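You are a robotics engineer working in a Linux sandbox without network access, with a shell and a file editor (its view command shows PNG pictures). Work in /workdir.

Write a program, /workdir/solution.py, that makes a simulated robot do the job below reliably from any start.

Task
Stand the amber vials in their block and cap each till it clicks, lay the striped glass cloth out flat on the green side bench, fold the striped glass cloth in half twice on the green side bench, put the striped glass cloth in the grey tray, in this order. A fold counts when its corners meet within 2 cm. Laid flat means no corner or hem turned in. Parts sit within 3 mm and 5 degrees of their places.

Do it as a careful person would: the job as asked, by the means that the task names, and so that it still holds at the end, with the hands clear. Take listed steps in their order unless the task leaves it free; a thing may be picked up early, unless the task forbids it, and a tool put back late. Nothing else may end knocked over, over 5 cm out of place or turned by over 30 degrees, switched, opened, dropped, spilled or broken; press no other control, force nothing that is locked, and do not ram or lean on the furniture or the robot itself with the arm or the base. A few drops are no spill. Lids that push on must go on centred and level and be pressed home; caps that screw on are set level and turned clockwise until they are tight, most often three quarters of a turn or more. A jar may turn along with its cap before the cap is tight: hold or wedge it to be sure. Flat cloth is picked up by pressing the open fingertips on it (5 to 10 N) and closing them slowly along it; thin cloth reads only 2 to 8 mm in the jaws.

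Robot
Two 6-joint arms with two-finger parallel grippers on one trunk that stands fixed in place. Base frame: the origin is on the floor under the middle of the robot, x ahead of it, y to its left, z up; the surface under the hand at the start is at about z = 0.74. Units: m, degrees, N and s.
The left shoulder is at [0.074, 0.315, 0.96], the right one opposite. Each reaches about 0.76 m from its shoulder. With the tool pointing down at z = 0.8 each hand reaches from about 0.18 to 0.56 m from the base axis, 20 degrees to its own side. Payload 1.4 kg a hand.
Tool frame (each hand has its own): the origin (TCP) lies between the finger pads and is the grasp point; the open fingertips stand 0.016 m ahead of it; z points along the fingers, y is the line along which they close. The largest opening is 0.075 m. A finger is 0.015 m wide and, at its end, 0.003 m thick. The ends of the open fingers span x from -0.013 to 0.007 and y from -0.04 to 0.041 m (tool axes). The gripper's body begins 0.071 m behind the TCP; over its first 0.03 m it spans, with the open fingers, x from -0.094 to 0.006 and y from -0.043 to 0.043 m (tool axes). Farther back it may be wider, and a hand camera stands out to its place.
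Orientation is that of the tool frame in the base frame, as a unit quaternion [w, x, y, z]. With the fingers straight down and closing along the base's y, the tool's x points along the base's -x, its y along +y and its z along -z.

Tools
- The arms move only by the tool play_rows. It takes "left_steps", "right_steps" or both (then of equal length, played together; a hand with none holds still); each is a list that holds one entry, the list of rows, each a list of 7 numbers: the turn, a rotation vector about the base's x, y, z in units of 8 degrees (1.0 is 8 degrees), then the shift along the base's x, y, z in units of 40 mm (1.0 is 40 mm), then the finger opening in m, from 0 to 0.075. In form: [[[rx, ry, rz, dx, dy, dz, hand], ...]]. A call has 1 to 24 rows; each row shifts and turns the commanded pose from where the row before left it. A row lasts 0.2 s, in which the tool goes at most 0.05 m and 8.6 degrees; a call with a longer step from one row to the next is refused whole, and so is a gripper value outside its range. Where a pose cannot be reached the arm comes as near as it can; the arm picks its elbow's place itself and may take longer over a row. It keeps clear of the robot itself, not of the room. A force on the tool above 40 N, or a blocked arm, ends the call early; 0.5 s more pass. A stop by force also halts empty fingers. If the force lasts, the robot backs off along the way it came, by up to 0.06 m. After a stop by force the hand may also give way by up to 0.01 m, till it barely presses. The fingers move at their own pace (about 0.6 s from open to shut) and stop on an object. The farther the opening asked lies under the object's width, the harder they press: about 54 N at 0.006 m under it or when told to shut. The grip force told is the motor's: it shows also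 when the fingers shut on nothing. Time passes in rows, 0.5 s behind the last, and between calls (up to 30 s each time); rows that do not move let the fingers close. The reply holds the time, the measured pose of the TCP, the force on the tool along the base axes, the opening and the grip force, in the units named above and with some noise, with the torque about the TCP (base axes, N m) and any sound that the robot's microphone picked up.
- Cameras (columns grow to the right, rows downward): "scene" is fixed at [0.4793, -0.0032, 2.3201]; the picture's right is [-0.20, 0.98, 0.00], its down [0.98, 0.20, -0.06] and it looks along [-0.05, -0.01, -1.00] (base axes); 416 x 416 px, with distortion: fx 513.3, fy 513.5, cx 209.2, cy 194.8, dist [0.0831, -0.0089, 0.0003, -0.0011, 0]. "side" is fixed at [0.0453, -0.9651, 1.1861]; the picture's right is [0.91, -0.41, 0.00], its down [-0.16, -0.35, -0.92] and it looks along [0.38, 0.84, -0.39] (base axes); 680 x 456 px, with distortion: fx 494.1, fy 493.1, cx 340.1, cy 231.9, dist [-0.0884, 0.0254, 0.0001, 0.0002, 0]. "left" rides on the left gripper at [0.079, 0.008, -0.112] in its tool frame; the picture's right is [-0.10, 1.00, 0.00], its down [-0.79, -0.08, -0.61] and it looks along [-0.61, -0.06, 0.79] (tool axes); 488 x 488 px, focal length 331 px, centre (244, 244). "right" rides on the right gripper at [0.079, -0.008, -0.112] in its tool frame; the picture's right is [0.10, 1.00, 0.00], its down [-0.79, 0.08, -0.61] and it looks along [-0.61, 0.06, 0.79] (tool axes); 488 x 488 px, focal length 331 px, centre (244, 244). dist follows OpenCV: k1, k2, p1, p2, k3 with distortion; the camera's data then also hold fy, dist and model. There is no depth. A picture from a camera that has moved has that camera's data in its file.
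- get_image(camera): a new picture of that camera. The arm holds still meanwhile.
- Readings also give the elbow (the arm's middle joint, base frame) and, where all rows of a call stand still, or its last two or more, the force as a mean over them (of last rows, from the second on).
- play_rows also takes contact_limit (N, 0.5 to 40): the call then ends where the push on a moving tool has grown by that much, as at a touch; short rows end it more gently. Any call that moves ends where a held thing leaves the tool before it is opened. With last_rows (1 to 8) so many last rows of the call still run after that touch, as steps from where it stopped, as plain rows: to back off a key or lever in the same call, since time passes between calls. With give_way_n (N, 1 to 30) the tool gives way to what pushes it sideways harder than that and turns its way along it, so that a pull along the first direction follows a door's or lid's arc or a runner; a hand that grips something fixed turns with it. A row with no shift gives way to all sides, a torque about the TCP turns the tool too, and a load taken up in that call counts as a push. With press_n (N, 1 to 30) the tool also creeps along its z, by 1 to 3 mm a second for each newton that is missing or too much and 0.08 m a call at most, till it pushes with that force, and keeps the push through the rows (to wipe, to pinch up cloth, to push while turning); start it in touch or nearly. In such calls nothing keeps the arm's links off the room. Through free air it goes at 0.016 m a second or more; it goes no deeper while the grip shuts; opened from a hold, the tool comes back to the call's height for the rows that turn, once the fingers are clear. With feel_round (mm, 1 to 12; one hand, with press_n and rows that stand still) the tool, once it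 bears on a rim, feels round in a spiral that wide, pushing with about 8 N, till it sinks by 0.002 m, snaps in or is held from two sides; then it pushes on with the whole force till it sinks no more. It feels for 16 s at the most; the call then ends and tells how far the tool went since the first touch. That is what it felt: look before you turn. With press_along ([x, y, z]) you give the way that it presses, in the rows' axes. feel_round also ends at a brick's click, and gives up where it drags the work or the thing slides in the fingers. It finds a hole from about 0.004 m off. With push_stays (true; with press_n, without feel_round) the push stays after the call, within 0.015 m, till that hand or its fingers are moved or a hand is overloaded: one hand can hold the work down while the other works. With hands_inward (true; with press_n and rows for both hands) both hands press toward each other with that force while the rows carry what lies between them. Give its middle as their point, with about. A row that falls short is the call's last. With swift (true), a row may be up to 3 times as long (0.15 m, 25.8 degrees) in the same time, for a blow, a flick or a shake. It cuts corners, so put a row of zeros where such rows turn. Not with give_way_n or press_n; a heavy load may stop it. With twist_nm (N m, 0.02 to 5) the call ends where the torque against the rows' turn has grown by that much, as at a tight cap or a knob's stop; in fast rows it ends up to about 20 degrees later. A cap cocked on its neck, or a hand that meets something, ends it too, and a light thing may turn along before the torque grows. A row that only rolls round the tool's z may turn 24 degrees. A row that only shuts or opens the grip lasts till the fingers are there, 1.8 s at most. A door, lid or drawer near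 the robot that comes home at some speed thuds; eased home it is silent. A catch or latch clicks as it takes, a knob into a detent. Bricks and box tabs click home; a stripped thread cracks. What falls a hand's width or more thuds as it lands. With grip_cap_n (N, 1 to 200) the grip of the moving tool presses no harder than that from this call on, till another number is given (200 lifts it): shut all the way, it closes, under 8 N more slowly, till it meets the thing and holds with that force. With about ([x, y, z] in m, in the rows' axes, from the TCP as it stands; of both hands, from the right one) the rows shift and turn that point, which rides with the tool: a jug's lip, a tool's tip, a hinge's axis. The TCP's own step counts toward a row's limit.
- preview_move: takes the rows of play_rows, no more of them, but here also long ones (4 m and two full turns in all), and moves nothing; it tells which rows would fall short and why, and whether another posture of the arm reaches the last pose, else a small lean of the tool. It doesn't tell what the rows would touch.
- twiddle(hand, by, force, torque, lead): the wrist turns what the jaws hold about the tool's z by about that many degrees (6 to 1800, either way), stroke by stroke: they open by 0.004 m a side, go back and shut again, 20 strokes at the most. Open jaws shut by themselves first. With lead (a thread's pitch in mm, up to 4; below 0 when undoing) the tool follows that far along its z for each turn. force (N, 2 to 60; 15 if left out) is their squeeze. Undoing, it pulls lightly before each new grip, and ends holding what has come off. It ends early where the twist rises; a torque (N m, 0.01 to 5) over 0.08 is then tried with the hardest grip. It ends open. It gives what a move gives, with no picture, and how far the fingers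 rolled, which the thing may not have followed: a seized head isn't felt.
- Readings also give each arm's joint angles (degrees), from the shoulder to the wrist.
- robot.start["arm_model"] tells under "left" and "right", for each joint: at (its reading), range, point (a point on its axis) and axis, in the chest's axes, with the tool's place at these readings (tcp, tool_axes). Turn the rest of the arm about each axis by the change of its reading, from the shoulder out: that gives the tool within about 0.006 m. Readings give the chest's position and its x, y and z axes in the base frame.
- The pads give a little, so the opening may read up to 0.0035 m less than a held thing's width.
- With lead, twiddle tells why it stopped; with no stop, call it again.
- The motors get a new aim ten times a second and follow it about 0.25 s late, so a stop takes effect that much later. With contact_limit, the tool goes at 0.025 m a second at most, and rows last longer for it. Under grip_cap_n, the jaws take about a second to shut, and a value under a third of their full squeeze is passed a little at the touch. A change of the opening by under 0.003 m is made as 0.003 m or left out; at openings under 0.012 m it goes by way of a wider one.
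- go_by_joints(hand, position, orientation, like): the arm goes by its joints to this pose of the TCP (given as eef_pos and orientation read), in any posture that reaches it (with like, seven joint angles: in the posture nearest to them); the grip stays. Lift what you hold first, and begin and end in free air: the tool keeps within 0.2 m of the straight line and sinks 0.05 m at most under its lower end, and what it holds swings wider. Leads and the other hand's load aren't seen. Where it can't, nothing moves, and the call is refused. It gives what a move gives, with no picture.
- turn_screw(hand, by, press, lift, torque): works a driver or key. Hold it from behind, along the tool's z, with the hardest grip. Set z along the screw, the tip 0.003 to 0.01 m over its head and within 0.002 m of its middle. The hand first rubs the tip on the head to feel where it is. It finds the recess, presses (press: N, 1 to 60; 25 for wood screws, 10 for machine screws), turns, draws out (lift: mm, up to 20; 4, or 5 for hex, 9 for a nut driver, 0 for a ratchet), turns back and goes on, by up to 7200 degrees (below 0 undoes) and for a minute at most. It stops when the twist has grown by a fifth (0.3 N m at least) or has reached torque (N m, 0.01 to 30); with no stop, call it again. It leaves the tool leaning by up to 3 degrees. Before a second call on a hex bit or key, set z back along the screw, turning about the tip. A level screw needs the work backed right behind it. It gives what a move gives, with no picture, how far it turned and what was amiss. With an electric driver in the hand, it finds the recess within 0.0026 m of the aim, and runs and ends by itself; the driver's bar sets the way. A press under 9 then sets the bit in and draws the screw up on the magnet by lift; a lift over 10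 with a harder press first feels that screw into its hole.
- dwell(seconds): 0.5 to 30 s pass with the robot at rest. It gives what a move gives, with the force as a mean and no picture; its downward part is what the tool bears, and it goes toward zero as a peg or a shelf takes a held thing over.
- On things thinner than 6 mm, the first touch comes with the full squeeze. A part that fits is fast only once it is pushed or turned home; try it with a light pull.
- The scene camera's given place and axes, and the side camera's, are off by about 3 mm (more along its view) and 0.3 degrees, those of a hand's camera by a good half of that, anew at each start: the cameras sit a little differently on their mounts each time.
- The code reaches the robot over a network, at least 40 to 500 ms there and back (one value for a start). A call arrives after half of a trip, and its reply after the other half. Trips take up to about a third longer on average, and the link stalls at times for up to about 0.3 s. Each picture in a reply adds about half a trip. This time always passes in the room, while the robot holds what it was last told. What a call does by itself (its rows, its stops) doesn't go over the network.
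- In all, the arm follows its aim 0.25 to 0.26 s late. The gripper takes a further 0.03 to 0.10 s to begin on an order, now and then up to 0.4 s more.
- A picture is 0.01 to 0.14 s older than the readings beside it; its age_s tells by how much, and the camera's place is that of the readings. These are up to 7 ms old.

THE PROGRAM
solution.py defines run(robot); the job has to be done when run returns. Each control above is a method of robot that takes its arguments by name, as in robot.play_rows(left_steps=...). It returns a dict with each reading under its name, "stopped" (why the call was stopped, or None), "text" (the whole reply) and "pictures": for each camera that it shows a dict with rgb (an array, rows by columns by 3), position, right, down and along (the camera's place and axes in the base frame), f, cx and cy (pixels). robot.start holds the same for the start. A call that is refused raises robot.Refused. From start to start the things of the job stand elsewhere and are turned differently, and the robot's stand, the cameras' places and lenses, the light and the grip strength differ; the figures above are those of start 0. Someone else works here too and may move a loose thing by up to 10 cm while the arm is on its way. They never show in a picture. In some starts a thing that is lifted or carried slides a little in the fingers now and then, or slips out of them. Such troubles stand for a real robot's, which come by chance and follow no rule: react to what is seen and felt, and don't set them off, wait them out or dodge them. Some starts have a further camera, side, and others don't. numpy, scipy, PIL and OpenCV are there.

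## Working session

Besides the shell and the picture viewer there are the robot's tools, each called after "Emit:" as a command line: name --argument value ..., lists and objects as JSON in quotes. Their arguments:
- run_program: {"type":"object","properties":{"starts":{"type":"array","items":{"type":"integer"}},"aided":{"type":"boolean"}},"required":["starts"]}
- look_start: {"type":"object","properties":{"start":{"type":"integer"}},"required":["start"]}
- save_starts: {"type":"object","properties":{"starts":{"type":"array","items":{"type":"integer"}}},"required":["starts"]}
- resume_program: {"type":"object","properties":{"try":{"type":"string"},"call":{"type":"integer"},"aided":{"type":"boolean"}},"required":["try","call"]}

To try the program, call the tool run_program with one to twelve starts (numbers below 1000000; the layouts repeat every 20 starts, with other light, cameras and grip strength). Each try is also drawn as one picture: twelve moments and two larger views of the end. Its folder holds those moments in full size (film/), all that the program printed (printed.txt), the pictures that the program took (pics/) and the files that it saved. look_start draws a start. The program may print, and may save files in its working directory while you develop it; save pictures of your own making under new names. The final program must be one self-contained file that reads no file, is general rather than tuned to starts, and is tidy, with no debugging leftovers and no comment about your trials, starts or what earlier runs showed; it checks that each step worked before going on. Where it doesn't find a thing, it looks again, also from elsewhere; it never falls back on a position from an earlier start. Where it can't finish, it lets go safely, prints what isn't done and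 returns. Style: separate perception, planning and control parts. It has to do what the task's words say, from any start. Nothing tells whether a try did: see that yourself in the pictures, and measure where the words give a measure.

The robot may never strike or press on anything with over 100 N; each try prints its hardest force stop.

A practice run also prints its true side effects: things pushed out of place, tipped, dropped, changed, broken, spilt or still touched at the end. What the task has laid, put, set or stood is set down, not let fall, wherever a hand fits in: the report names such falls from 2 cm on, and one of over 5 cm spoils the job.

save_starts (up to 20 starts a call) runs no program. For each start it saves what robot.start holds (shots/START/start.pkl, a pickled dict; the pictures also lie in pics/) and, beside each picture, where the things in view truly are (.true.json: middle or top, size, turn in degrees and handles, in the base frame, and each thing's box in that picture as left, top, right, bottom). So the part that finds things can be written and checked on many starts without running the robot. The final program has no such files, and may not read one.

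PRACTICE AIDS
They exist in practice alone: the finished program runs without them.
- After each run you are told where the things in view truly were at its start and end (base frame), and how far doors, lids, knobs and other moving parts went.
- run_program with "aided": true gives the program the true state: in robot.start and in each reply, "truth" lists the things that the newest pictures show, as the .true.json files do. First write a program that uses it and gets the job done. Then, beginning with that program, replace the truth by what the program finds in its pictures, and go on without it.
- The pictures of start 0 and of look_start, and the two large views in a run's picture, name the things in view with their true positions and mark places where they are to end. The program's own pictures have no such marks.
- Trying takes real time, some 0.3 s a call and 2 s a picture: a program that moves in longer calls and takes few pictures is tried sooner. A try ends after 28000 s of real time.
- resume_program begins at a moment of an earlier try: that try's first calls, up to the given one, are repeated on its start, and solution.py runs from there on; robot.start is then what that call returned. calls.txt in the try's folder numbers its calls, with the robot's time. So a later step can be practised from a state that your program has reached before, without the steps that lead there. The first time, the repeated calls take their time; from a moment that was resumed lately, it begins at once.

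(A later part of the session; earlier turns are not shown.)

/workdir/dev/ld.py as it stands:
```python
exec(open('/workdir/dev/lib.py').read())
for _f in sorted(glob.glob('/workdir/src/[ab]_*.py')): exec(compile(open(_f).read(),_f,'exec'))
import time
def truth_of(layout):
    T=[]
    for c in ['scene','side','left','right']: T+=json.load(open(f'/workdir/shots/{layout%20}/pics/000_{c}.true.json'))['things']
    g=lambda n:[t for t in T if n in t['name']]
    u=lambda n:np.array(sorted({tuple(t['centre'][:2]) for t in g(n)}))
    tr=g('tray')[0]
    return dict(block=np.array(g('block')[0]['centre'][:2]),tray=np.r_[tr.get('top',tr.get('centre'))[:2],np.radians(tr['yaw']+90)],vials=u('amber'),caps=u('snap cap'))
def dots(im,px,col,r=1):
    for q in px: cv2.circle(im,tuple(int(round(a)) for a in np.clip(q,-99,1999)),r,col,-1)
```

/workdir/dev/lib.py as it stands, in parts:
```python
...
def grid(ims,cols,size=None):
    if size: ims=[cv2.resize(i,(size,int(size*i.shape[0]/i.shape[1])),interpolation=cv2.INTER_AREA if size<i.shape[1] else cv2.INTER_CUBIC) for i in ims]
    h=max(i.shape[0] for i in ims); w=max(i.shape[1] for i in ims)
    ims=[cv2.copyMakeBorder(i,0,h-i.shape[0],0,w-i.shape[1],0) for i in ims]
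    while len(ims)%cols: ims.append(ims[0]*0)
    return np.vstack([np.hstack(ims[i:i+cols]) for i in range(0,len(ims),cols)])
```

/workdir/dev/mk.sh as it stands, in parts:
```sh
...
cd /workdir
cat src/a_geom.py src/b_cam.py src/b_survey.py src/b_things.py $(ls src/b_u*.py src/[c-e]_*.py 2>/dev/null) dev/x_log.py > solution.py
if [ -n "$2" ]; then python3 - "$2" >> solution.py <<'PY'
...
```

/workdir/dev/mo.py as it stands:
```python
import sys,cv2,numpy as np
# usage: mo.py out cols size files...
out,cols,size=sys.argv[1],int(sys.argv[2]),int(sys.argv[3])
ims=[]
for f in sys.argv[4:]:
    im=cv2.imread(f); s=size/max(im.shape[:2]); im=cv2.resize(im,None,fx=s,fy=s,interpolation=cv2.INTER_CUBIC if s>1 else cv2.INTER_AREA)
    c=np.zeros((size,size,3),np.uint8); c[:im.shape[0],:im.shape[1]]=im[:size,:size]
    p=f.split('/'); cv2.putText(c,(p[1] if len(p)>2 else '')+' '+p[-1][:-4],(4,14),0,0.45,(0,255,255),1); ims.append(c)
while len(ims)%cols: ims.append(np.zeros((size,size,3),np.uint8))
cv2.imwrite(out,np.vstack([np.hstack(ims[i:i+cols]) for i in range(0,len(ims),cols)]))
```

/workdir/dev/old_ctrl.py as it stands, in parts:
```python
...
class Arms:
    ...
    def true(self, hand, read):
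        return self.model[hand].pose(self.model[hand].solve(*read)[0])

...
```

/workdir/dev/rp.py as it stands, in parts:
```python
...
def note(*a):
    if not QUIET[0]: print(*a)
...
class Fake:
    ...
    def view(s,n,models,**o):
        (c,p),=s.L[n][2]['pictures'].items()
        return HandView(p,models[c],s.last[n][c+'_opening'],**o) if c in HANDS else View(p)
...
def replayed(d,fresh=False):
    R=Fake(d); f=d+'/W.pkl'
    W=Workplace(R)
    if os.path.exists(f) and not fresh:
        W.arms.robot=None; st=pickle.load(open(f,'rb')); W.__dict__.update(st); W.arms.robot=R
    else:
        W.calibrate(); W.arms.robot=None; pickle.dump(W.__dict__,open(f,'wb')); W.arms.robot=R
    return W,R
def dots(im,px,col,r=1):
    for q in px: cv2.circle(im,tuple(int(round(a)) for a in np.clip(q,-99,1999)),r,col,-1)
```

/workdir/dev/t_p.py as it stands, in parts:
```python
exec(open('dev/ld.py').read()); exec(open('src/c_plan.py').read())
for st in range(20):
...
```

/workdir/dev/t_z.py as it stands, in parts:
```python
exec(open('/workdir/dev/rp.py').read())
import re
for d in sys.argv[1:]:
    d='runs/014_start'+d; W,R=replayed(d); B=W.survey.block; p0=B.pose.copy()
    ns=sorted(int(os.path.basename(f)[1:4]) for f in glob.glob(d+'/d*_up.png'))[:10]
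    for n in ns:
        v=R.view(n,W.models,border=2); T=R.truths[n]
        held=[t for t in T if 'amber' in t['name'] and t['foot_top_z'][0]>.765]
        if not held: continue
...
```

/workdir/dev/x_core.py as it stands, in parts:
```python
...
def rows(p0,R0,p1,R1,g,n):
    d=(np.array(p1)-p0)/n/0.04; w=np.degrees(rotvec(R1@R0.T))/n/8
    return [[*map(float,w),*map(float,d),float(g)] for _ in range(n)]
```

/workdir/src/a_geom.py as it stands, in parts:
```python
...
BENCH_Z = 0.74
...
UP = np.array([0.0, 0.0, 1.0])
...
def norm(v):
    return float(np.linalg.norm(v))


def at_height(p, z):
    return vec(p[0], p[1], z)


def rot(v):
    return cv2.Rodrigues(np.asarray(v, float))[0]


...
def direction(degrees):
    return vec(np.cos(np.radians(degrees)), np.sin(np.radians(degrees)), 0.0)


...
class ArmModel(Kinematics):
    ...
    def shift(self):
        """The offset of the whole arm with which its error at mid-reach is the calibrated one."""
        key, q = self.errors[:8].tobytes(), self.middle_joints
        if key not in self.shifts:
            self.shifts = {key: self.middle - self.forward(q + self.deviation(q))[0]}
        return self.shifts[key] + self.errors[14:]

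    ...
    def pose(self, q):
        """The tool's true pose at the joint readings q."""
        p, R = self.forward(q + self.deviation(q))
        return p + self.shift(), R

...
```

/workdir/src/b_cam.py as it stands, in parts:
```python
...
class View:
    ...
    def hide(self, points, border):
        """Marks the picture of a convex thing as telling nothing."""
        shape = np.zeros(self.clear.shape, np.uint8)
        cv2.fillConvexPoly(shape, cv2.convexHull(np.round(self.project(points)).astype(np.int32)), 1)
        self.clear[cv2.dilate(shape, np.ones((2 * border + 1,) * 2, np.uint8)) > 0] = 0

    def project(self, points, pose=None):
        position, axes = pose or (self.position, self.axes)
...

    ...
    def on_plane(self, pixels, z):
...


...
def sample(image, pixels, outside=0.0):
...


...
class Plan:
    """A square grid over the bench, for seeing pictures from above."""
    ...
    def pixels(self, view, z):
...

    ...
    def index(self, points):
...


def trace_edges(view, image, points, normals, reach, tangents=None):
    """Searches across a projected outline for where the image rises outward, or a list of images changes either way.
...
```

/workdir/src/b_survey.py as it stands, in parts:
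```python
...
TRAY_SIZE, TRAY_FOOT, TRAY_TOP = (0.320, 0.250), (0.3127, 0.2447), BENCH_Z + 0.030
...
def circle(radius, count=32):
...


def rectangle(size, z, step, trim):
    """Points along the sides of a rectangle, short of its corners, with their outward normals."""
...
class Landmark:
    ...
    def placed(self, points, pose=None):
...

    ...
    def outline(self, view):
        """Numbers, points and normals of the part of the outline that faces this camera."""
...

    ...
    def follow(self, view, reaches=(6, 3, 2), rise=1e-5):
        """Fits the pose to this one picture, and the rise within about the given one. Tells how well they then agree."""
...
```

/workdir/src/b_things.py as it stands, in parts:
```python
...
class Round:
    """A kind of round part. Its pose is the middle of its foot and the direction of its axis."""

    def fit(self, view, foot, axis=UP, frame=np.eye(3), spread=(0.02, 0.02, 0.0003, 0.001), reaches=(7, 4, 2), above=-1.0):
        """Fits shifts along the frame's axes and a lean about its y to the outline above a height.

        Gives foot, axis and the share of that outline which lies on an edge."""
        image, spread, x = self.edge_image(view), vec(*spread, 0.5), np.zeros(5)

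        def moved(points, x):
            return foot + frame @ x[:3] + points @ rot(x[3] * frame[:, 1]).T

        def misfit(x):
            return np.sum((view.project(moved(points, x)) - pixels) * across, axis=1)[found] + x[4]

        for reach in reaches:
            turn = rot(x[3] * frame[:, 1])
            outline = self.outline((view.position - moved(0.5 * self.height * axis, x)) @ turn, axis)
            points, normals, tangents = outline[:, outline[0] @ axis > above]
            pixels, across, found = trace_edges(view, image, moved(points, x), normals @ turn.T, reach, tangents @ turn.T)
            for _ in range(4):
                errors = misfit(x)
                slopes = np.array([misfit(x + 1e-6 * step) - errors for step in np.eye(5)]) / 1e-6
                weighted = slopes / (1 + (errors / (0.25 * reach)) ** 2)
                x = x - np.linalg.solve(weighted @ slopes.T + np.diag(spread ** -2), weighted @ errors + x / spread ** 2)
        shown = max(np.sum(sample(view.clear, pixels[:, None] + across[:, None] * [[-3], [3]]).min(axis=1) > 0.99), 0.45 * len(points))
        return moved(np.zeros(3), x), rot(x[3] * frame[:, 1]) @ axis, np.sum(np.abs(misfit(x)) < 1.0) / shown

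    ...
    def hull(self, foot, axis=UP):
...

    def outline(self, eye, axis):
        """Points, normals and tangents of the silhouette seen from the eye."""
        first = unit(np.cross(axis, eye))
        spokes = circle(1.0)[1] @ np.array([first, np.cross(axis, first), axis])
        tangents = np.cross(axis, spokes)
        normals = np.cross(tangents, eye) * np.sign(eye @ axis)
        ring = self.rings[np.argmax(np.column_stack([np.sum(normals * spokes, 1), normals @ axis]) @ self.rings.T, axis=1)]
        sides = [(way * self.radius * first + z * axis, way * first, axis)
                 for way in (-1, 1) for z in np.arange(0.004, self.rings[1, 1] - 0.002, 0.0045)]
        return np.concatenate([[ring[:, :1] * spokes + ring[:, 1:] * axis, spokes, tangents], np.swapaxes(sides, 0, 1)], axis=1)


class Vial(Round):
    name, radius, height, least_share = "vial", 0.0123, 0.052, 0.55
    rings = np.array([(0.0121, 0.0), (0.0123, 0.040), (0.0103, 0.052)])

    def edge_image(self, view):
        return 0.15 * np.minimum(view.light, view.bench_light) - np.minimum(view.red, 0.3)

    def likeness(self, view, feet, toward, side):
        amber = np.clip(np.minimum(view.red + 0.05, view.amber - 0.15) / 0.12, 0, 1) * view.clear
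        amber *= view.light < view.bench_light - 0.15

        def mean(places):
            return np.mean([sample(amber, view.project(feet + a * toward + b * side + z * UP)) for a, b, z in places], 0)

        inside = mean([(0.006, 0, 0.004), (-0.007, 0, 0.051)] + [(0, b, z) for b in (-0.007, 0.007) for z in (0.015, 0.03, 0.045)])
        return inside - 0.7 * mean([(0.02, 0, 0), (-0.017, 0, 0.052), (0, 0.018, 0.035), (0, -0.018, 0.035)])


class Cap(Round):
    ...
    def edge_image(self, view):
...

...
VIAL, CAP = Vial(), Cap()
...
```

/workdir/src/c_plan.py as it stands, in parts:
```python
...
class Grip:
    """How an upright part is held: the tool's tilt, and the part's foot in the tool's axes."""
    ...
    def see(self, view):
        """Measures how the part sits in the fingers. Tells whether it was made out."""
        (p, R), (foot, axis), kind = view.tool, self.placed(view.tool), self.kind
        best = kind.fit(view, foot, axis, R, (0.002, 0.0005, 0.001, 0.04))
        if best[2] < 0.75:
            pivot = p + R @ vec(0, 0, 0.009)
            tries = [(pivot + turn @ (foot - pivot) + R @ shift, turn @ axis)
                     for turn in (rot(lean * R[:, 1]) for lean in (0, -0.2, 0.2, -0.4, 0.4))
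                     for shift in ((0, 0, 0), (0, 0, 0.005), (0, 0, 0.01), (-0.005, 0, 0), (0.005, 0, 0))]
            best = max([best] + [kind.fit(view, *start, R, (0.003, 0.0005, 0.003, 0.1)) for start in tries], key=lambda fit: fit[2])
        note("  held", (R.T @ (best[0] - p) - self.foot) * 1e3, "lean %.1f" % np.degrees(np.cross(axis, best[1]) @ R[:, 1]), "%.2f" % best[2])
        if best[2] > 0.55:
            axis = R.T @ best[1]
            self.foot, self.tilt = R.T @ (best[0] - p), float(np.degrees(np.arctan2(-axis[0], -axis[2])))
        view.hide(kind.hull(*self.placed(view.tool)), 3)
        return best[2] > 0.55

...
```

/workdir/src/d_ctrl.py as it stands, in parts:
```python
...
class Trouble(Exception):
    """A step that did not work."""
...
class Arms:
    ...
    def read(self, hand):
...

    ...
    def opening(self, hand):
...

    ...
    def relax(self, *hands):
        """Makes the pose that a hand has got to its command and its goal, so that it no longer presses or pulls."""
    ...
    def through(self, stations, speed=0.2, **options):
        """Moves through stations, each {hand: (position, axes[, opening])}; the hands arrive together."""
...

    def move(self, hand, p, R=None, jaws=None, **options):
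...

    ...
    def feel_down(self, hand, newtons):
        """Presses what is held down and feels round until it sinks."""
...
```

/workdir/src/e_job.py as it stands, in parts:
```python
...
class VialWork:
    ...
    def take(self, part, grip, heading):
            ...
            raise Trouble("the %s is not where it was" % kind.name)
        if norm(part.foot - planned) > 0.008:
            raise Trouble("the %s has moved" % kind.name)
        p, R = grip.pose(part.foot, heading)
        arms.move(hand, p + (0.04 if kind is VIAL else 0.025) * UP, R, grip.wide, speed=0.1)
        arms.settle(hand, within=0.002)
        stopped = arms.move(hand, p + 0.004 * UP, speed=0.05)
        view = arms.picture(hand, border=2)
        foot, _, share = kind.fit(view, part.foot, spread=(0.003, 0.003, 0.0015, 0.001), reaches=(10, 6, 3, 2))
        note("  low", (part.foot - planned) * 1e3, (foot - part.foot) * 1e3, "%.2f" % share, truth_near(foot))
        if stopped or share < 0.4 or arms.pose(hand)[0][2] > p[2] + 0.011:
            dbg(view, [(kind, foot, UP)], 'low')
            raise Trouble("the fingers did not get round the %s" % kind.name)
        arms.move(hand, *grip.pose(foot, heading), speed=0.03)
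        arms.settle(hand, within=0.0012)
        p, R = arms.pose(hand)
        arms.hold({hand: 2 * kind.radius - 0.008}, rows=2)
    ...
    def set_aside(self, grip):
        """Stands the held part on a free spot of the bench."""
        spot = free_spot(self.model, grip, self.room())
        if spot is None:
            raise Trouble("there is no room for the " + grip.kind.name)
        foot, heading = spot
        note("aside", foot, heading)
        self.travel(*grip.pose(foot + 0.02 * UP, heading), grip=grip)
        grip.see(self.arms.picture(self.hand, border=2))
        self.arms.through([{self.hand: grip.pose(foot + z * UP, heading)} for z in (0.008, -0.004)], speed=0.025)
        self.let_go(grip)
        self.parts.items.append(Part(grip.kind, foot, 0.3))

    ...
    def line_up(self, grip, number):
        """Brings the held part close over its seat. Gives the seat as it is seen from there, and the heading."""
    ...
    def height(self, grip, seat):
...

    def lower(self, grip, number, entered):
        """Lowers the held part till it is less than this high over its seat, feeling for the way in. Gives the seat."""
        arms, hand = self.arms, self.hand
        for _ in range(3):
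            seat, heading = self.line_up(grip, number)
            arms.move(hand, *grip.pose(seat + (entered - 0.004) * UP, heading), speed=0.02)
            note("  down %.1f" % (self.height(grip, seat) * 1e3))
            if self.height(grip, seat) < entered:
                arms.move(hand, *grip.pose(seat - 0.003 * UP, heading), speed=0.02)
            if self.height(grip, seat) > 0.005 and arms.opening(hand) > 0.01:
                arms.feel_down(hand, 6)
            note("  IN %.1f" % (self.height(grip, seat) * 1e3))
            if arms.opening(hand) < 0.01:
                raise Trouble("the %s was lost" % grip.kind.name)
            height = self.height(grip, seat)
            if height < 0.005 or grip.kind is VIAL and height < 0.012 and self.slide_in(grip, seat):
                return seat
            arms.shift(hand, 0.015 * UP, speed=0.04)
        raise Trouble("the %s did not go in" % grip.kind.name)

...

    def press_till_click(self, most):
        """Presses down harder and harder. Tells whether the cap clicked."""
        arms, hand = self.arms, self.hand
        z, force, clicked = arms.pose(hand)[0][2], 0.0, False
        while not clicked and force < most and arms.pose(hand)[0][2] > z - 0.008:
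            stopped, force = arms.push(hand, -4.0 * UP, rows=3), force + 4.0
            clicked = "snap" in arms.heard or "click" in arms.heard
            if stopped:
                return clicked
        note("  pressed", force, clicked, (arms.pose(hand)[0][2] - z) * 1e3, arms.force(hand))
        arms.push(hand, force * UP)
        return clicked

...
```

```bash
cd /workdir && cat > dev/t_z2.py <<'E'
exec(open('/workdir/dev/rp.py').read())
out=[];ims=[]
for d in sys.argv[2:]:
    d='runs/014_start'+d
    try: W,R=replayed(d)
    except AssertionError: continue
    B=W.survey.block; p0=B.pose.copy()
    ns=sorted(int(os.path.basename(f)[1:4]) for f in glob.glob(d+'/d*_up.png'))[:14]; rows=[]
    for n in ns:
        v=R.view(n,W.models,border=2); T=R.truths[n]
        held=[t for t in T if 'amber' in t['name'] and t['foot_top_z'][0]>.765 and t['tilt']<=1]; tb=[b for b in T if 'block' in b['name']]
        if not held or not tb: continue
        t=held[0]; g=Grip(VIAL,np.degrees(np.arccos(-v.tool[1][2,2]))); clear=v.clear.copy()
        if not g.see(v): continue
        for b in T:
            if 'amber' in b['name'] and abs(b['foot_top_z'][0]-.746)<.001: v.hide(VIAL.hull(at_height(b['centre'],.75)),7)
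        B.pose,B.rise=p0.copy(),0.; sh=B.follow(v,(8,5,3,2),.001); v.clear=clear
        if sh<.8: continue
        foot=at_height(B.pose,.751+B.rise)+np.array(t['centre'])-tb[0]['centre']-.026*UP
        pts,nor,tan=VIAL.outline(v.position-foot-.026*UP,UP)
        px,ac,fd=trace_edges(v,VIAL.edge_image(v),foot+pts,nor,7,tan)
        e=np.sum((px-v.project(foot+pts))*ac,1)*np.linalg.norm(foot+pts-v.position,axis=1)/331*1e3
        e[~fd]=np.nan; rows.append(e); z=pts[:,2]
        if len(rows)==2:
            im=cv2.resize(v.rgb[:,:,::-1],None,fx=3,fy=3,interpolation=cv2.INTER_CUBIC); dots(im,v.project(foot+pts)*3+1,(0,255,255),2); dots(im,px[fd]*3+1,(255,0,255),2); ims.append(im[380:980,550:880])
    if rows:
        E=np.array(rows); m=np.nanmedian(E,0); print(d[-3:],len(rows),'bottom',np.nanmedian(m[:32][z[:32]<.001][3:-3]).round(2),'top',np.nanmedian(m[:32][z[:32]>.05]).round(2),'sides',m[32:40].round(1),m[40:].round(1))
cv2.imwrite(sys.argv[1],grid(ims,len(ims)))
E
(python3 dev/t_z2.py dev/m1.png 113 109 110 102 100 > /tmp/a 2>/dev/null & python3 dev/t_z2.py dev/m2.png 103 112 117 114 115 111 > /tmp/b 2>/dev/null; wait); cat /tmp/a /tmp/b
```

```text
113 7 bottom -1.42 top 0.44 sides [-0.2 -0.4 -0.5  nan  nan  nan  nan  nan] [-0.9 -1.1 -1.9  nan  nan  nan  nan  nan]
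109 9 bottom -1.23 top -0.3 sides [-0.2 -0.1 -0.8  nan  nan  nan  nan  nan] [-1.8 -1.1 -2.3  nan  nan  nan  nan  nan]
110 12 bottom -1.24 top 0.18 sides [-1.1 -1.2 -0.9  nan  nan  nan  nan  nan] [-0.1 -0.2 -0.1 -1.1  nan  nan  nan  nan]
102 9 bottom -1.0 top 0.15 sides [-0.5 -1.3 -1.6  nan  nan  nan  nan  nan] [-0.8 -0.9 -0.  -0.3  nan  nan  nan  nan]
100 10 bottom -0.53 top -0.53 sides [-0.9 -0.9  nan  nan  nan  nan  nan  nan] [ 0.2 -1.  -1.5  nan  nan  nan  nan  nan]
103 8 bottom -1.08 top 0.55 sides [-0.2 -0.1 -0.   nan  nan  nan  nan  nan] [-1.1 -1.1 -1.2  nan  nan  nan  nan  nan]
112 10 bottom -0.75 top 0.08 sides [-0.4 -0.9 -1.1  nan  nan  nan  nan  nan] [-0.8 -0.6 -0.6  nan  nan  nan  nan  nan]
117 8 bottom -0.85 top -0.12 sides [-0.4 -1.5 -1.6  nan  nan  nan  nan  nan] [-0.5 -1.1  0.   nan  nan  nan  nan  nan]
114 9 bottom -0.59 top 0.13 sides [-0.3 -0.2 -0.3  nan  nan  nan  nan  nan] [-0.8 -0.7 -0.7 -1.8  nan  nan  nan  nan]
115 10 bottom -1.0 top -0.06 sides [-1.  -1.  -1.1  nan  nan  nan  nan  nan] [-0.2 -0.5 -0.2  nan  nan  nan  nan  nan]
111 9 bottom -0.66 top 0.1 sides [-0.5 -0.9 -0.8  nan  nan  nan  nan  nan] [-0.6 -0.6 -0.5 -1.1  nan  nan  nan  nan]
```

View /workdir/dev/m1.png

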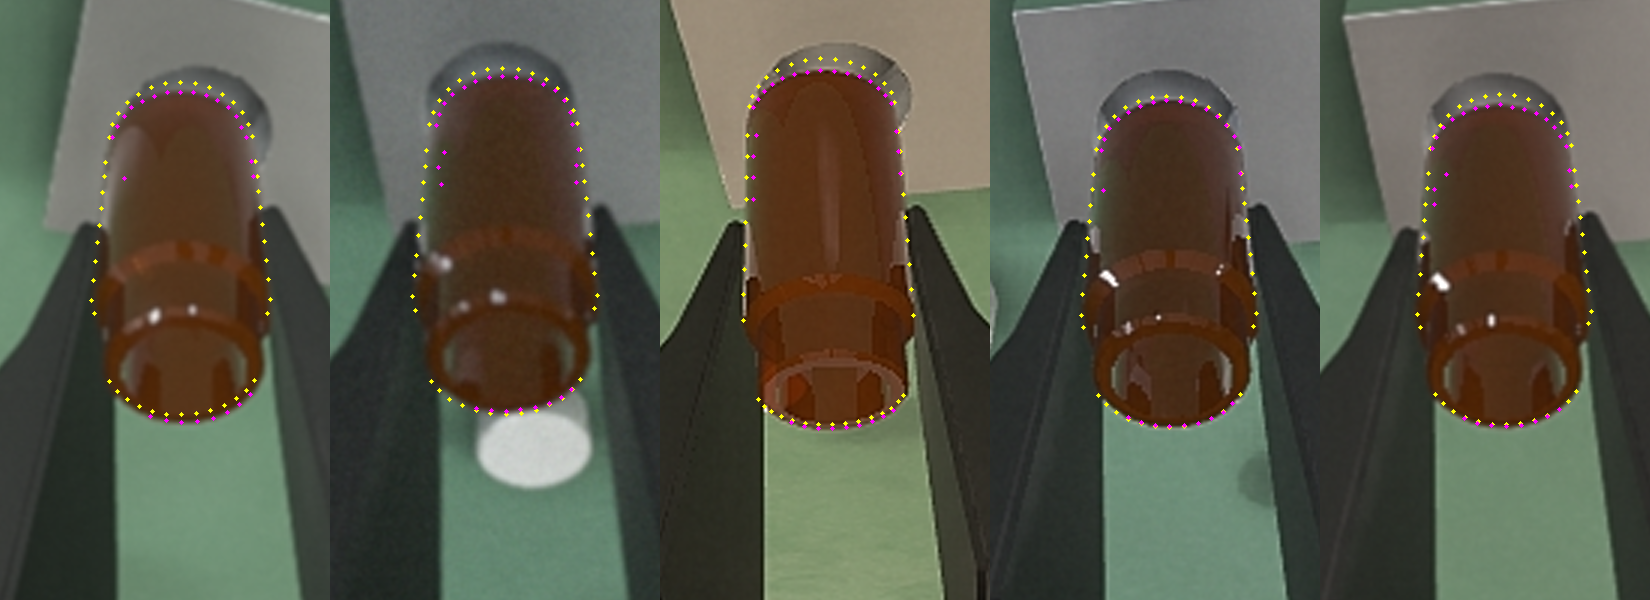

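```bash
cd /workdir && python3 - <<'E'
def sub(f,a,b):
    s=open(f).read(); assert s.count(a)==1,(f,a,s.count(a)); open(f,'w').write(s.replace(a,b))
f='src/b_things.py'
sub(f,"rings = np.array([(0.0121, 0.0), (0.0123, 0.040), (0.0103, 0.052)])","rings = np.array([(0.0114, 0.0006), (0.0117, 0.040), (0.0103, 0.052)])")
sub(f,"sides = [(way * self.radius * first","sides = [(way * self.rings[1, 0] * first")
sub(f,"weighted = slopes / (1 + (errors / (0.25 * reach)) ** 2)","weighted = slopes / (1 + (errors / (0.25 * reach)) ** 2) / self.EDGE_ERROR ** 2")
sub(f,'''the direction of its axis."""

    def fit''','''the direction of its axis."""

    EDGE_ERROR = 2.0

    def fit''')
E
cat > dev/t_z.py <<'E'
exec(open('/workdir/dev/rp.py').read())
res={}
for d in sys.argv[1:]:
    d='runs/014_start'+d
    try: W,R=replayed(d)
    except AssertionError: continue
    B=W.survey.block; p0=B.pose.copy()
    ns=sorted(int(os.path.basename(f)[1:4]) for f in glob.glob(d+'/d*_up.png'))[:22]
    for n in ns:
        T=R.truths[n]; tb=[b for b in T if 'block' in b['name']]; v=R.view(n,W.models,border=2); clear=v.clear.copy()
        K=VIAL if v.opening<.025 else CAP
        held=[t for t in T if K.name in t['name'] and 'block' not in t['name'] and t['foot_top_z'][0]>(.765 if K is VIAL else .80)]
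        if not held or not tb: continue
        t=held[0]; tilt=np.degrees(np.arccos(-v.tool[1][2,2])); g=Grip(K,tilt); g.see(v)
        for b in T:
            if 'amber' in b['name'] and abs(b['foot_top_z'][0]-.746)<.001: v.hide(VIAL.hull(at_height(b['centre'],.75)),7)
        B.pose,B.rise=p0.copy(),0.; sh=B.follow(v,(8,5,3,2),.001)
        if sh<.7: continue
        for e in (1,2,4):
            Round.EDGE_ERROR=e; v.clear=clear.copy(); g=Grip(K,tilt); g.see(v); foot,ax=g.placed(v.tool)
            rel=foot+K.height/2*ax-at_height(B.pose,.751+B.rise); res.setdefault((K.name,e),[]).append(np.r_[(rel-(np.array(t['centre'])-tb[0]['centre']))*1e3,np.degrees(np.arccos(ax[2]))-t.get('tilt',0)])
for k,E in sorted(res.items()): E=np.array(E); print(k,len(E),'mean',E.mean(0).round(2),'std',E.std(0).round(2),'max',np.abs(E).max(0).round(1))
E
(python3 dev/t_z.py 113 109 110 102 100 > /tmp/a 2>/dev/null & python3 dev/t_z.py 103 112 117 114 115 111 > /tmp/b 2>/dev/null; wait); cat /tmp/a /tmp/b
```

```text
('cap', 1) 40 mean [ 0.26  0.06 -0.4  -0.13] std [0.89 0.58 1.62 3.16] max [ 2.3  1.2  6.  10.8]
('cap', 2) 40 mean [ 0.15  0.05 -0.21 -0.81] std [0.88 0.59 1.45 2.99] max [ 1.6  1.3  4.4 11.7]
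('cap', 4) 40 mean [ 0.34  0.09 -0.47 -0.44] std [0.88 0.52 1.23 4.02] max [ 2.2  1.   4.8 20.8]
('vial', 1) 63 mean [ 1.26  0.23 -2.14  0.83] std [2.93 1.63 1.87 5.68] max [ 9.9  8.9  8.7 40.6]
('vial', 2) 63 mean [ 1.42  0.26 -2.12  0.85] std [2.93 1.59 1.76 5.7 ] max [ 9.9  8.9  8.7 40.6]
('vial', 4) 63 mean [ 0.89  0.34 -2.27  0.75] std [2.84 1.62 2.17 5.68] max [ 9.9  8.9  8.7 40.6]
('cap', 1) 64 mean [ 0.68  0.16 -0.11 -0.3 ] std [0.65 0.53 0.73 0.55] max [2.3 1.5 1.7 1. ]
('cap', 2) 64 mean [ 0.69  0.18 -0.12 -0.31] std [0.68 0.55 0.8  0.57] max [2.3 1.5 1.7 1.2]
('cap', 4) 64 mean [ 0.68  0.2  -0.14 -0.35] std [0.69 0.56 0.82 0.52] max [3.2 1.6 2.  1. ]
('vial', 1) 57 mean [ 1.18  0.07 -1.32  0.78] std [0.86 0.57 0.86 0.63] max [2.9 2.3 3.6 1.9]
('vial', 2) 57 mean [ 1.3   0.17 -1.52  0.82] std [0.85 0.61 0.99 0.82] max [2.8 2.5 4.5 4.5]
('vial', 4) 57 mean [ 1.02  0.17 -1.22  0.69] std [0.8  0.6  0.93 0.73] max [2.8 2.5 3.5 2. ]
```

```bash
cd /workdir && python3 - <<'E'
s=open('dev/t_z.py').read()
s=s.replace("K=VIAL if v.opening<.025 else CAP","K=VIAL\n        if v.opening>.025: continue")
s=s.replace("for e in (1,2,4):\n            Round.EDGE_ERROR=e;","for e in ((2,.0114,.0006,.0117,.052),(2,.0108,.001,.0117,.052),(2,.0108,.001,.0113,.052),(2,.0114,.0006,.0117,.051),(3,.011,.001,.0115,.0515)):\n            Round.EDGE_ERROR=e[0]; Vial.rings=np.array([e[1:3],(e[3],.04),(.0103,e[4])]);")
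s=s.replace("rel=foot+K.height/2*ax-at_height(B.pose,.751+B.rise)","rel=foot+K.height/2*UP-at_height(B.pose,.751+B.rise)").replace("if not held or not tb: continue","if not held or not tb or held[0]['tilt']>1: continue")
s=s.replace("np.degrees(np.arccos(ax[2]))-t.get('tilt',0)","np.degrees(ax[0])").replace("'mean',E.mean(0)","'med',np.median(E,0)")
open('dev/t_z.py','w').write(s)
E
(python3 dev/t_z.py 109 110 102 100 113 > /tmp/a 2>/dev/null & python3 dev/t_z.py 103 112 117 114 115 111 > /tmp/b 2>/dev/null; wait); cat /tmp/a /tmp/b
```

```text
('vial', (2, 0.0108, 0.001, 0.0113, 0.052)) 49 med [-0.09 -0.1  -1.61  1.59] std [1.08 0.69 1.87 0.91] max [3.9 2.  8.6 4.9]
('vial', (2, 0.0108, 0.001, 0.0117, 0.052)) 49 med [-0.05 -0.12 -1.58  1.48] std [1.07 0.69 1.75 1.5 ] max [ 3.9  2.   8.6 10.1]
('vial', (2, 0.0114, 0.0006, 0.0117, 0.051)) 49 med [ 0.61 -0.09 -1.52  1.78] std [1.2  0.64 1.94 1.41] max [ 3.9  1.3  8.6 10.6]
('vial', (2, 0.0114, 0.0006, 0.0117, 0.052)) 49 med [ 1.   -0.06 -1.66  0.74] std [0.94 0.61 1.47 1.11] max [3.7 1.3 6.8 5.3]
('vial', (3, 0.011, 0.001, 0.0115, 0.0515)) 49 med [-0.27 -0.04 -0.91  2.25] std [1.16 0.75 2.1  2.43] max [ 3.9  1.9  8.6 11.1]
('vial', (2, 0.0108, 0.001, 0.0113, 0.052)) 56 med [-0.25 -0.2  -1.06  1.79] std [0.84 0.65 1.09 2.11] max [ 2.5  1.9  5.  11. ]
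('vial', (2, 0.0108, 0.001, 0.0117, 0.052)) 56 med [-0.14 -0.12 -1.44  1.95] std [0.86 0.62 1.4  3.04] max [ 2.7  1.9  7.2 12.4]
('vial', (2, 0.0114, 0.0006, 0.0117, 0.051)) 56 med [ 0.32 -0.03 -0.95  1.97] std [0.79 0.46 1.1  1.21] max [2.2 1.3 4.1 8.6]
('vial', (2, 0.0114, 0.0006, 0.0117, 0.052)) 56 med [ 0.79 -0.07 -1.49  1.04] std [0.69 0.51 0.94 0.68] max [2.3 1.8 4.4 3.8]
('vial', (3, 0.011, 0.001, 0.0115, 0.0515)) 56 med [-0.44 -0.15 -1.06  2.39] std [1.04 0.71 1.02 3.07] max [ 3.3  1.8  3.1 11.7]
```

```bash
cd /workdir && python3 - <<'E'
def sub(f,a,b):
    s=open(f).read(); assert s.count(a)==1,(f,a,s.count(a)); open(f,'w').write(s.replace(a,b))
sub('src/b_things.py',"EDGE_ERROR = 2.0","EDGE_ERROR = 3.0")
sub('src/b_things.py',"(0.0114, 0.0006), (0.0117, 0.040)","(0.0112, 0.0008), (0.0117, 0.040)")
f='src/c_plan.py'
sub(f,"best = kind.fit(view, foot, axis, R, (0.002, 0.0005, 0.001, 0.04))\n        if best[2] < 0.75:","best = kind.fit(view, foot, axis, R, (0.0012, 0.0005, 0.0005, 0.006))\n        if best[2] < 0.7:")
sub(f,"            best = max([best] + [kind.fit(view, *start, R, (0.003, 0.0005, 0.003, 0.1)) for start in tries], key=lambda fit: fit[2])\n",
"""            slid = max((kind.fit(view, *start, R, (0.003, 0.0005, 0.003, 0.1)) for start in tries), key=lambda fit: fit[2])
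            best = slid if slid[2] > best[2] + 0.25 else best
""")
sub(f,"        if best[2] > 0.55:\n","        if best[2] > 0.45:\n"); sub(f,"return best[2] > 0.55","return best[2] > 0.45")
f='src/e_job.py'
sub(f,"kind.fit(view, part.foot, spread=(0.003, 0.003, 0.0015, 0.001), reaches=(10, 6, 3, 2))","kind.fit(view, at_height(part.foot, BENCH_Z), spread=(0.004, 0.004, 0.0007, 0.001), reaches=(10, 6, 3, 2))")
sub(f,"""        self.arms.through([{self.hand: grip.pose(foot + z * UP, heading)} for z in (0.008, -0.004)], speed=0.025)
""","""        self.arms.move(self.hand, *grip.pose(foot + 0.006 * UP, heading), speed=0.04)
        self.arms.move(self.hand, *grip.pose(foot - 0.004 * UP, heading), speed=0.02)
""")
s=open('dev/t_z.py').read()
s=s.replace("((2,.0114,.0006,.0117,.052),(2,.0108,.001,.0117,.052),(2,.0108,.001,.0113,.052),(2,.0114,.0006,.0117,.051),(3,.011,.001,.0115,.0515))","((3,.0112,.0008,.0117,.052),)")
s=s.replace("np.degrees(ax[0])","np.degrees(ax[0]),SH[-1]").replace("res={}","res={}; SH=[]\ndef note(*a): SH.append(float(a[-1]))").replace("np.abs(E).max(0).round(1))","np.abs(E).max(0).round(1),np.sort(E[:,-1])[:12])")
open('dev/t_z.py','w').write(s)
E
(python3 dev/t_z.py 109 110 102 100 113 > /tmp/a 2>/dev/null & python3 dev/t_z.py 103 112 117 114 115 111 > /tmp/b 2>/dev/null; wait); cat /tmp/a /tmp/b
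```

```text
('vial', (3, 0.0112, 0.0008, 0.0117, 0.052)) 49 med [ 0.44 -0.05 -1.58  1.28  0.87] std [1.27 0.67 2.06 1.52 0.16] max [ 3.9  1.6  8.6 10.4  1. ] [0.03 0.4  0.53 0.68 0.7  0.73 0.75 0.75 0.76 0.76 0.77 0.79]
('vial', (3, 0.0112, 0.0008, 0.0117, 0.052)) 56 med [ 0.13 -0.1  -1.02  1.53  0.9 ] std [0.85 0.62 1.36 1.09 0.07] max [2.6 1.6 5.5 6.4 1. ] [0.69 0.75 0.75 0.75 0.76 0.78 0.78 0.79 0.8  0.81 0.83 0.84]
```

```bash
cd /workdir && python3 - <<'E'
f='src/e_job.py'; s=open(f).read()
i=s.index('        for _ in range(3):\n            seat, heading = self.line_up'); j=s.index('    def press_till_click')
s=s[:i]+'''        for offset in (0.0, -0.0015, 0.0015):
            seat, heading = self.line_up(grip, number)
            seat = seat + offset * direction(heading)
            arms.move(hand, *grip.pose(seat + (entered - 0.004) * UP, heading), speed=0.02)
            note("  down %.1f" % (self.height(grip, seat) * 1e3))
            if self.height(grip, seat) < entered:
                arms.move(hand, *grip.pose(seat - 0.003 * UP, heading), speed=0.02)
            if self.height(grip, seat) > 0.005 and arms.opening(hand) > 0.01:
                arms.feel_down(hand, 6)
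            note("  IN %.1f" % (self.height(grip, seat) * 1e3))
            if arms.opening(hand) < 0.01:
                raise Trouble("the %s was lost" % grip.kind.name)
            if self.height(grip, seat) < 0.005:
                return
            arms.relax(hand)
            arms.shift(hand, 0.015 * UP, speed=0.04)
        raise Trouble("the %s did not go in" % grip.kind.name)

'''+s[j:]
s=s.replace("feeling for the way in. Gives the seat.","feeling for the way in.")
open(f,'w').write(s)
E
ls runs/008_start0/film runs/007_start0/film | head -40; python3 dev/mo.py dev/m0.png 4 400 $(ls runs/008_start0/pics/*scene.png | tail -4) $(ls runs/008_start0/pics/*side.png | tail -1)  $(ls runs/008_start0/pics/*left.png | tail -2) $(ls runs/008_start0/pics/*right.png | tail -1) $(ls runs/007_start0/pics/*scene.png | tail -4)
```

```text
runs/007_start0/film:
00_0s.png
01_0s.png
02_11s.png
03_14s.png
04_17s.png
05_23s.png
06_35s.png
07_38s.png
08_43s.png
09_54s.png
10_61s.png
11_61s.png

runs/008_start0/film:
00_0s.png
01_11s.png
02_17s.png
03_29s.png
04_43s.png
05_54s.png
06_62s.png
07_69s.png
08_78s.png
09_93s.png
10_95s.png
11_101s.png
```

View /workdir/dev/m0.png

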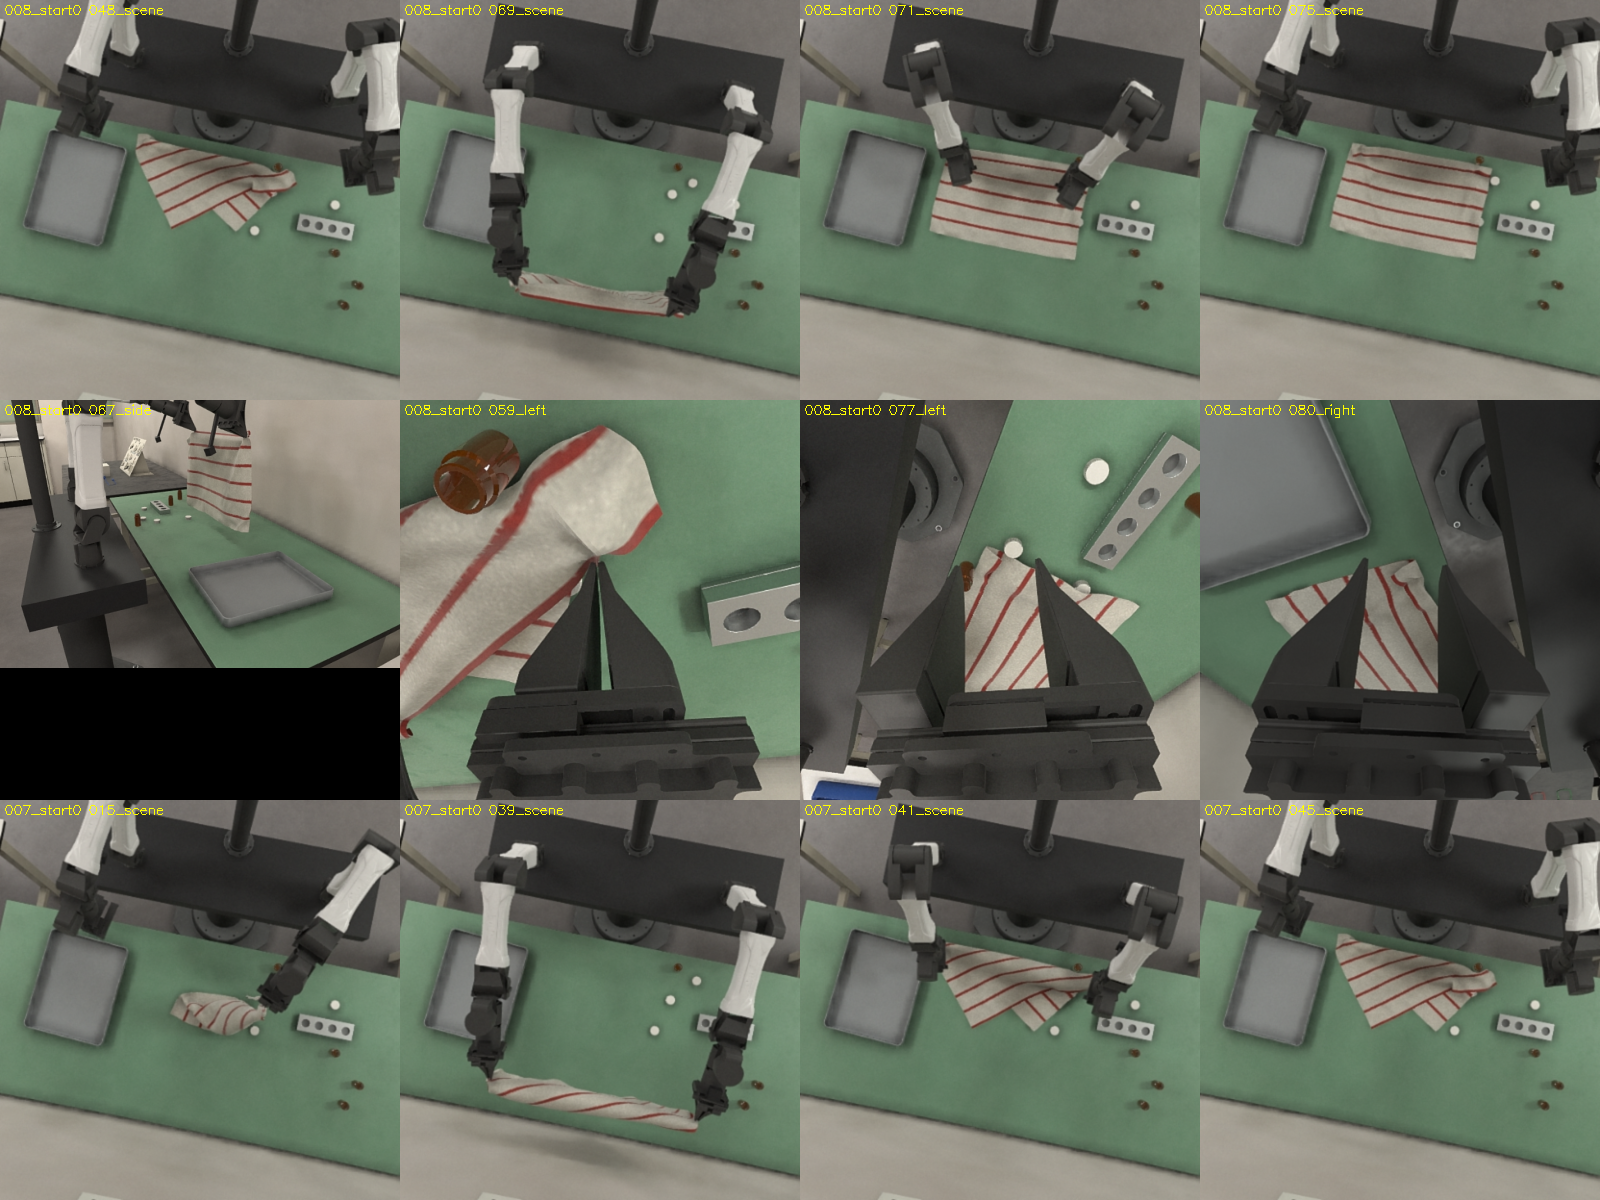

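```bash
cd /workdir && head -2 runs/008_start0/note.txt | cut -c1-900 | tail -c 700; python3 - <<'E'
exec(open('/workdir/dev/ld.py').read())
for L in range(20):
    T=truth_of(L); b=T['block']; t=T['tray']; near=b[0]-.2
    pts=rectangle(TRAY_SIZE,0,.005,0)[0]@rot([0,0,t[2]]).T+(t[0],t[1],0)
    m=(pts[:,0]>near)&(pts[:,0]<near+.36); ty=pts[m,1].max(); by=b[1]-.086
    P=np.vstack([T['vials'],T['caps']])
    print(L,'near %.2f tray(%.2f,%.2f) yaw %3d  gap %.3f..%.3f = %.3f  derot %.3f  parts min y %.2f'%(near,t[0],t[1],np.degrees(t[2]),ty,by,by-ty,by-t[1]-.125,P[:,1].min()))
j=json.load(open('shots/17/pics/000_scene.true.json')); print([t for t in j['things'] if 'cloth' in t['name']])
E
```

```text
keys ['arm_model', 'chest axes', 'chest position', "left joints allow a turn about the tool's z of", 'left_eef_pos', 'left_elbow', 'left_force', 'left_ft_torque', 'left_gripper_force', 'left_joint angles', 'left_opening', 'left_orientation', 'pictures', "right joints allow a turn about the tool's z of", 'right_eef_pos', 'right_elbow', 'right_force', 'right_ft_torque', 'right_gripper_force', 'right_joint angles', 'right_opening', 'right_orientation', 'stopped', 't', 'text', 'truth'] /workdir/runs/008_start0 True
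down # 5 t 61.5 ([0.358, 0.238, 0.757], 0.0402, [-0.6, 0.6, 9.0]) ([0.512, -0.087, 0.759], 0.0402, [3.3, 1.1, 5.6]) 
0 near 0.24 tray(0.47,-0.41) yaw  -4  gap -0.273..0.294 = 0.567  derot 0.578  parts min y 0.17
1 near 0.24 tray(0.50,-0.39) yaw  10  gap -0.245..0.294 = 0.539  derot 0.559  parts min y 0.20
2 near 0.19 tray(0.46,-0.31) yaw -17  gap -0.143..0.294 = 0.437  derot 0.478  parts min y 0.20
3 near 0.24 tray(0.48,-0.54) yaw  19  gap -0.365..0.094 = 0.459  derot 0.504  parts min y 0.02
4 near 0.24 tray(0.43,-0.48) yaw  -1  gap -0.352..0.244 = 0.596  derot 0.599  parts min y 0.19
5 near 0.14 tray(0.39,-0.41) yaw -14  gap -0.247..0.194 = 0.441  derot 0.478  parts min y 0.10
6 near 0.29 tray(0.51,-0.41) yaw  26  gap -0.230..0.194 = 0.424  derot 0.481  parts min y 0.11
7 near 0.19 tray(0.43,-0.51) yaw  16  gap -0.350..0.144 = 0.494  derot 0.533  parts min y 0.07
8 near 0.19 tray(0.46,-0.15) yaw   0  gap -0.022..0.444 = 0.466  derot 0.466  parts min y 0.31
9 near 0.19 tray(0.51,-0.55) yaw  -4  gap -0.409..0.144 = 0.553  derot 0.564  parts min y 0.03
10 near 0.19 tray(0.52,-0.15) yaw -26  gap 0.032..0.544 = 0.512  derot 0.569  parts min y 0.40
11 near 0.24 tray(0.46,-0.44) yaw -21  gap -0.270..0.194 = 0.464  derot 0.513  parts min y 0.04
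12 near 0.19 tray(0.49,-0.38) yaw  -3  gap -0.245..0.244 = 0.489  derot 0.497  parts min y 0.06
13 near 0.29 tray(0.62,-0.61) yaw -21  gap -0.432..0.044 = 0.476  derot 0.525  parts min y -0.10
14 near 0.19 tray(0.49,-0.33) yaw   7  gap -0.195..0.294 = 0.489  derot 0.497  parts min y 0.11
15 near 0.24 tray(0.47,-0.41) yaw -24  gap -0.235..0.294 = 0.529  derot 0.583  parts min y 0.12
16 near 0.24 tray(0.53,-0.20) yaw  -6  gap -0.062..0.394 = 0.456  derot 0.472  parts min y 0.28
17 near 0.24 tray(0.53,-0.27) yaw -18  gap -0.097..0.394 = 0.491  derot 0.534  parts min y 0.23
18 near 0.29 tray(0.56,-0.30) yaw   0  gap -0.173..0.294 = 0.467  derot 0.467  parts min y 0.28
19 near 0.24 tray(0.56,-0.41) yaw   9  gap -0.272..0.294 = 0.566  derot 0.574  parts min y 0.14
[{'name': 'striped glass cloth', 'centre': [0.472, 0.045, 0.759], 'corners': [[0.336, 0.156, 0.741], [0.308, 0.029, 0.749], [0.549, -0.054, 0.741], [0.573, 0.095, 0.744]], 'top_z': 0.814, 'own_corners': [[0.585, 0.055, 0.741], [0.549, -0.054, 0.741], [0.417, 0.082, 0.742], [0.386, 0.166, 0.742]], 'lies_open': 0.28, 'box': [132, 160, 234, 240]}]
```

```bash
cd /workdir && cat > dev/t_heap.py <<'E'
exec(open('/workdir/dev/rp.py').read())
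ims=[]
for d in ['100','102','103','109','110','111','112','113','114','115','117']:
    try: W,R=replayed('runs/014_start'+d)
    except AssertionError: continue
    c=[t for t in R.start['truth'] if 'cloth' in t['name']][0]; C=np.array(c['own_corners']); m=np.array(c['centre'])
    plan=Plan(m[:2]-.17,m[:2]+.17,.001)
    v=max(W.survey.views,key=lambda v:(sample(v.clear,plan.pixels(v,.75)[40:-40:5,40:-40:5])>.99).mean()-norm(v.position-m))
    px=plan.pixels(v,.742).astype(np.float32); im=cv2.remap(v.rgb[:,:,::-1].copy(),px[...,0],px[...,1],cv2.INTER_CUBIC)
    for k,p in enumerate(C):
        i,j=plan.index(v.on_plane(v.project(p),.742)).astype(int); cv2.circle(im,(j,i),7,(0,255,255),1); cv2.putText(im,str(k),(j+8,i),0,.5,(0,255,255),1)
    ims.append(im[:340,:340])
cv2.imwrite('dev/m0.png',grid(ims,5))
E
python3 dev/t_heap.py
```

```text
(no output)
```

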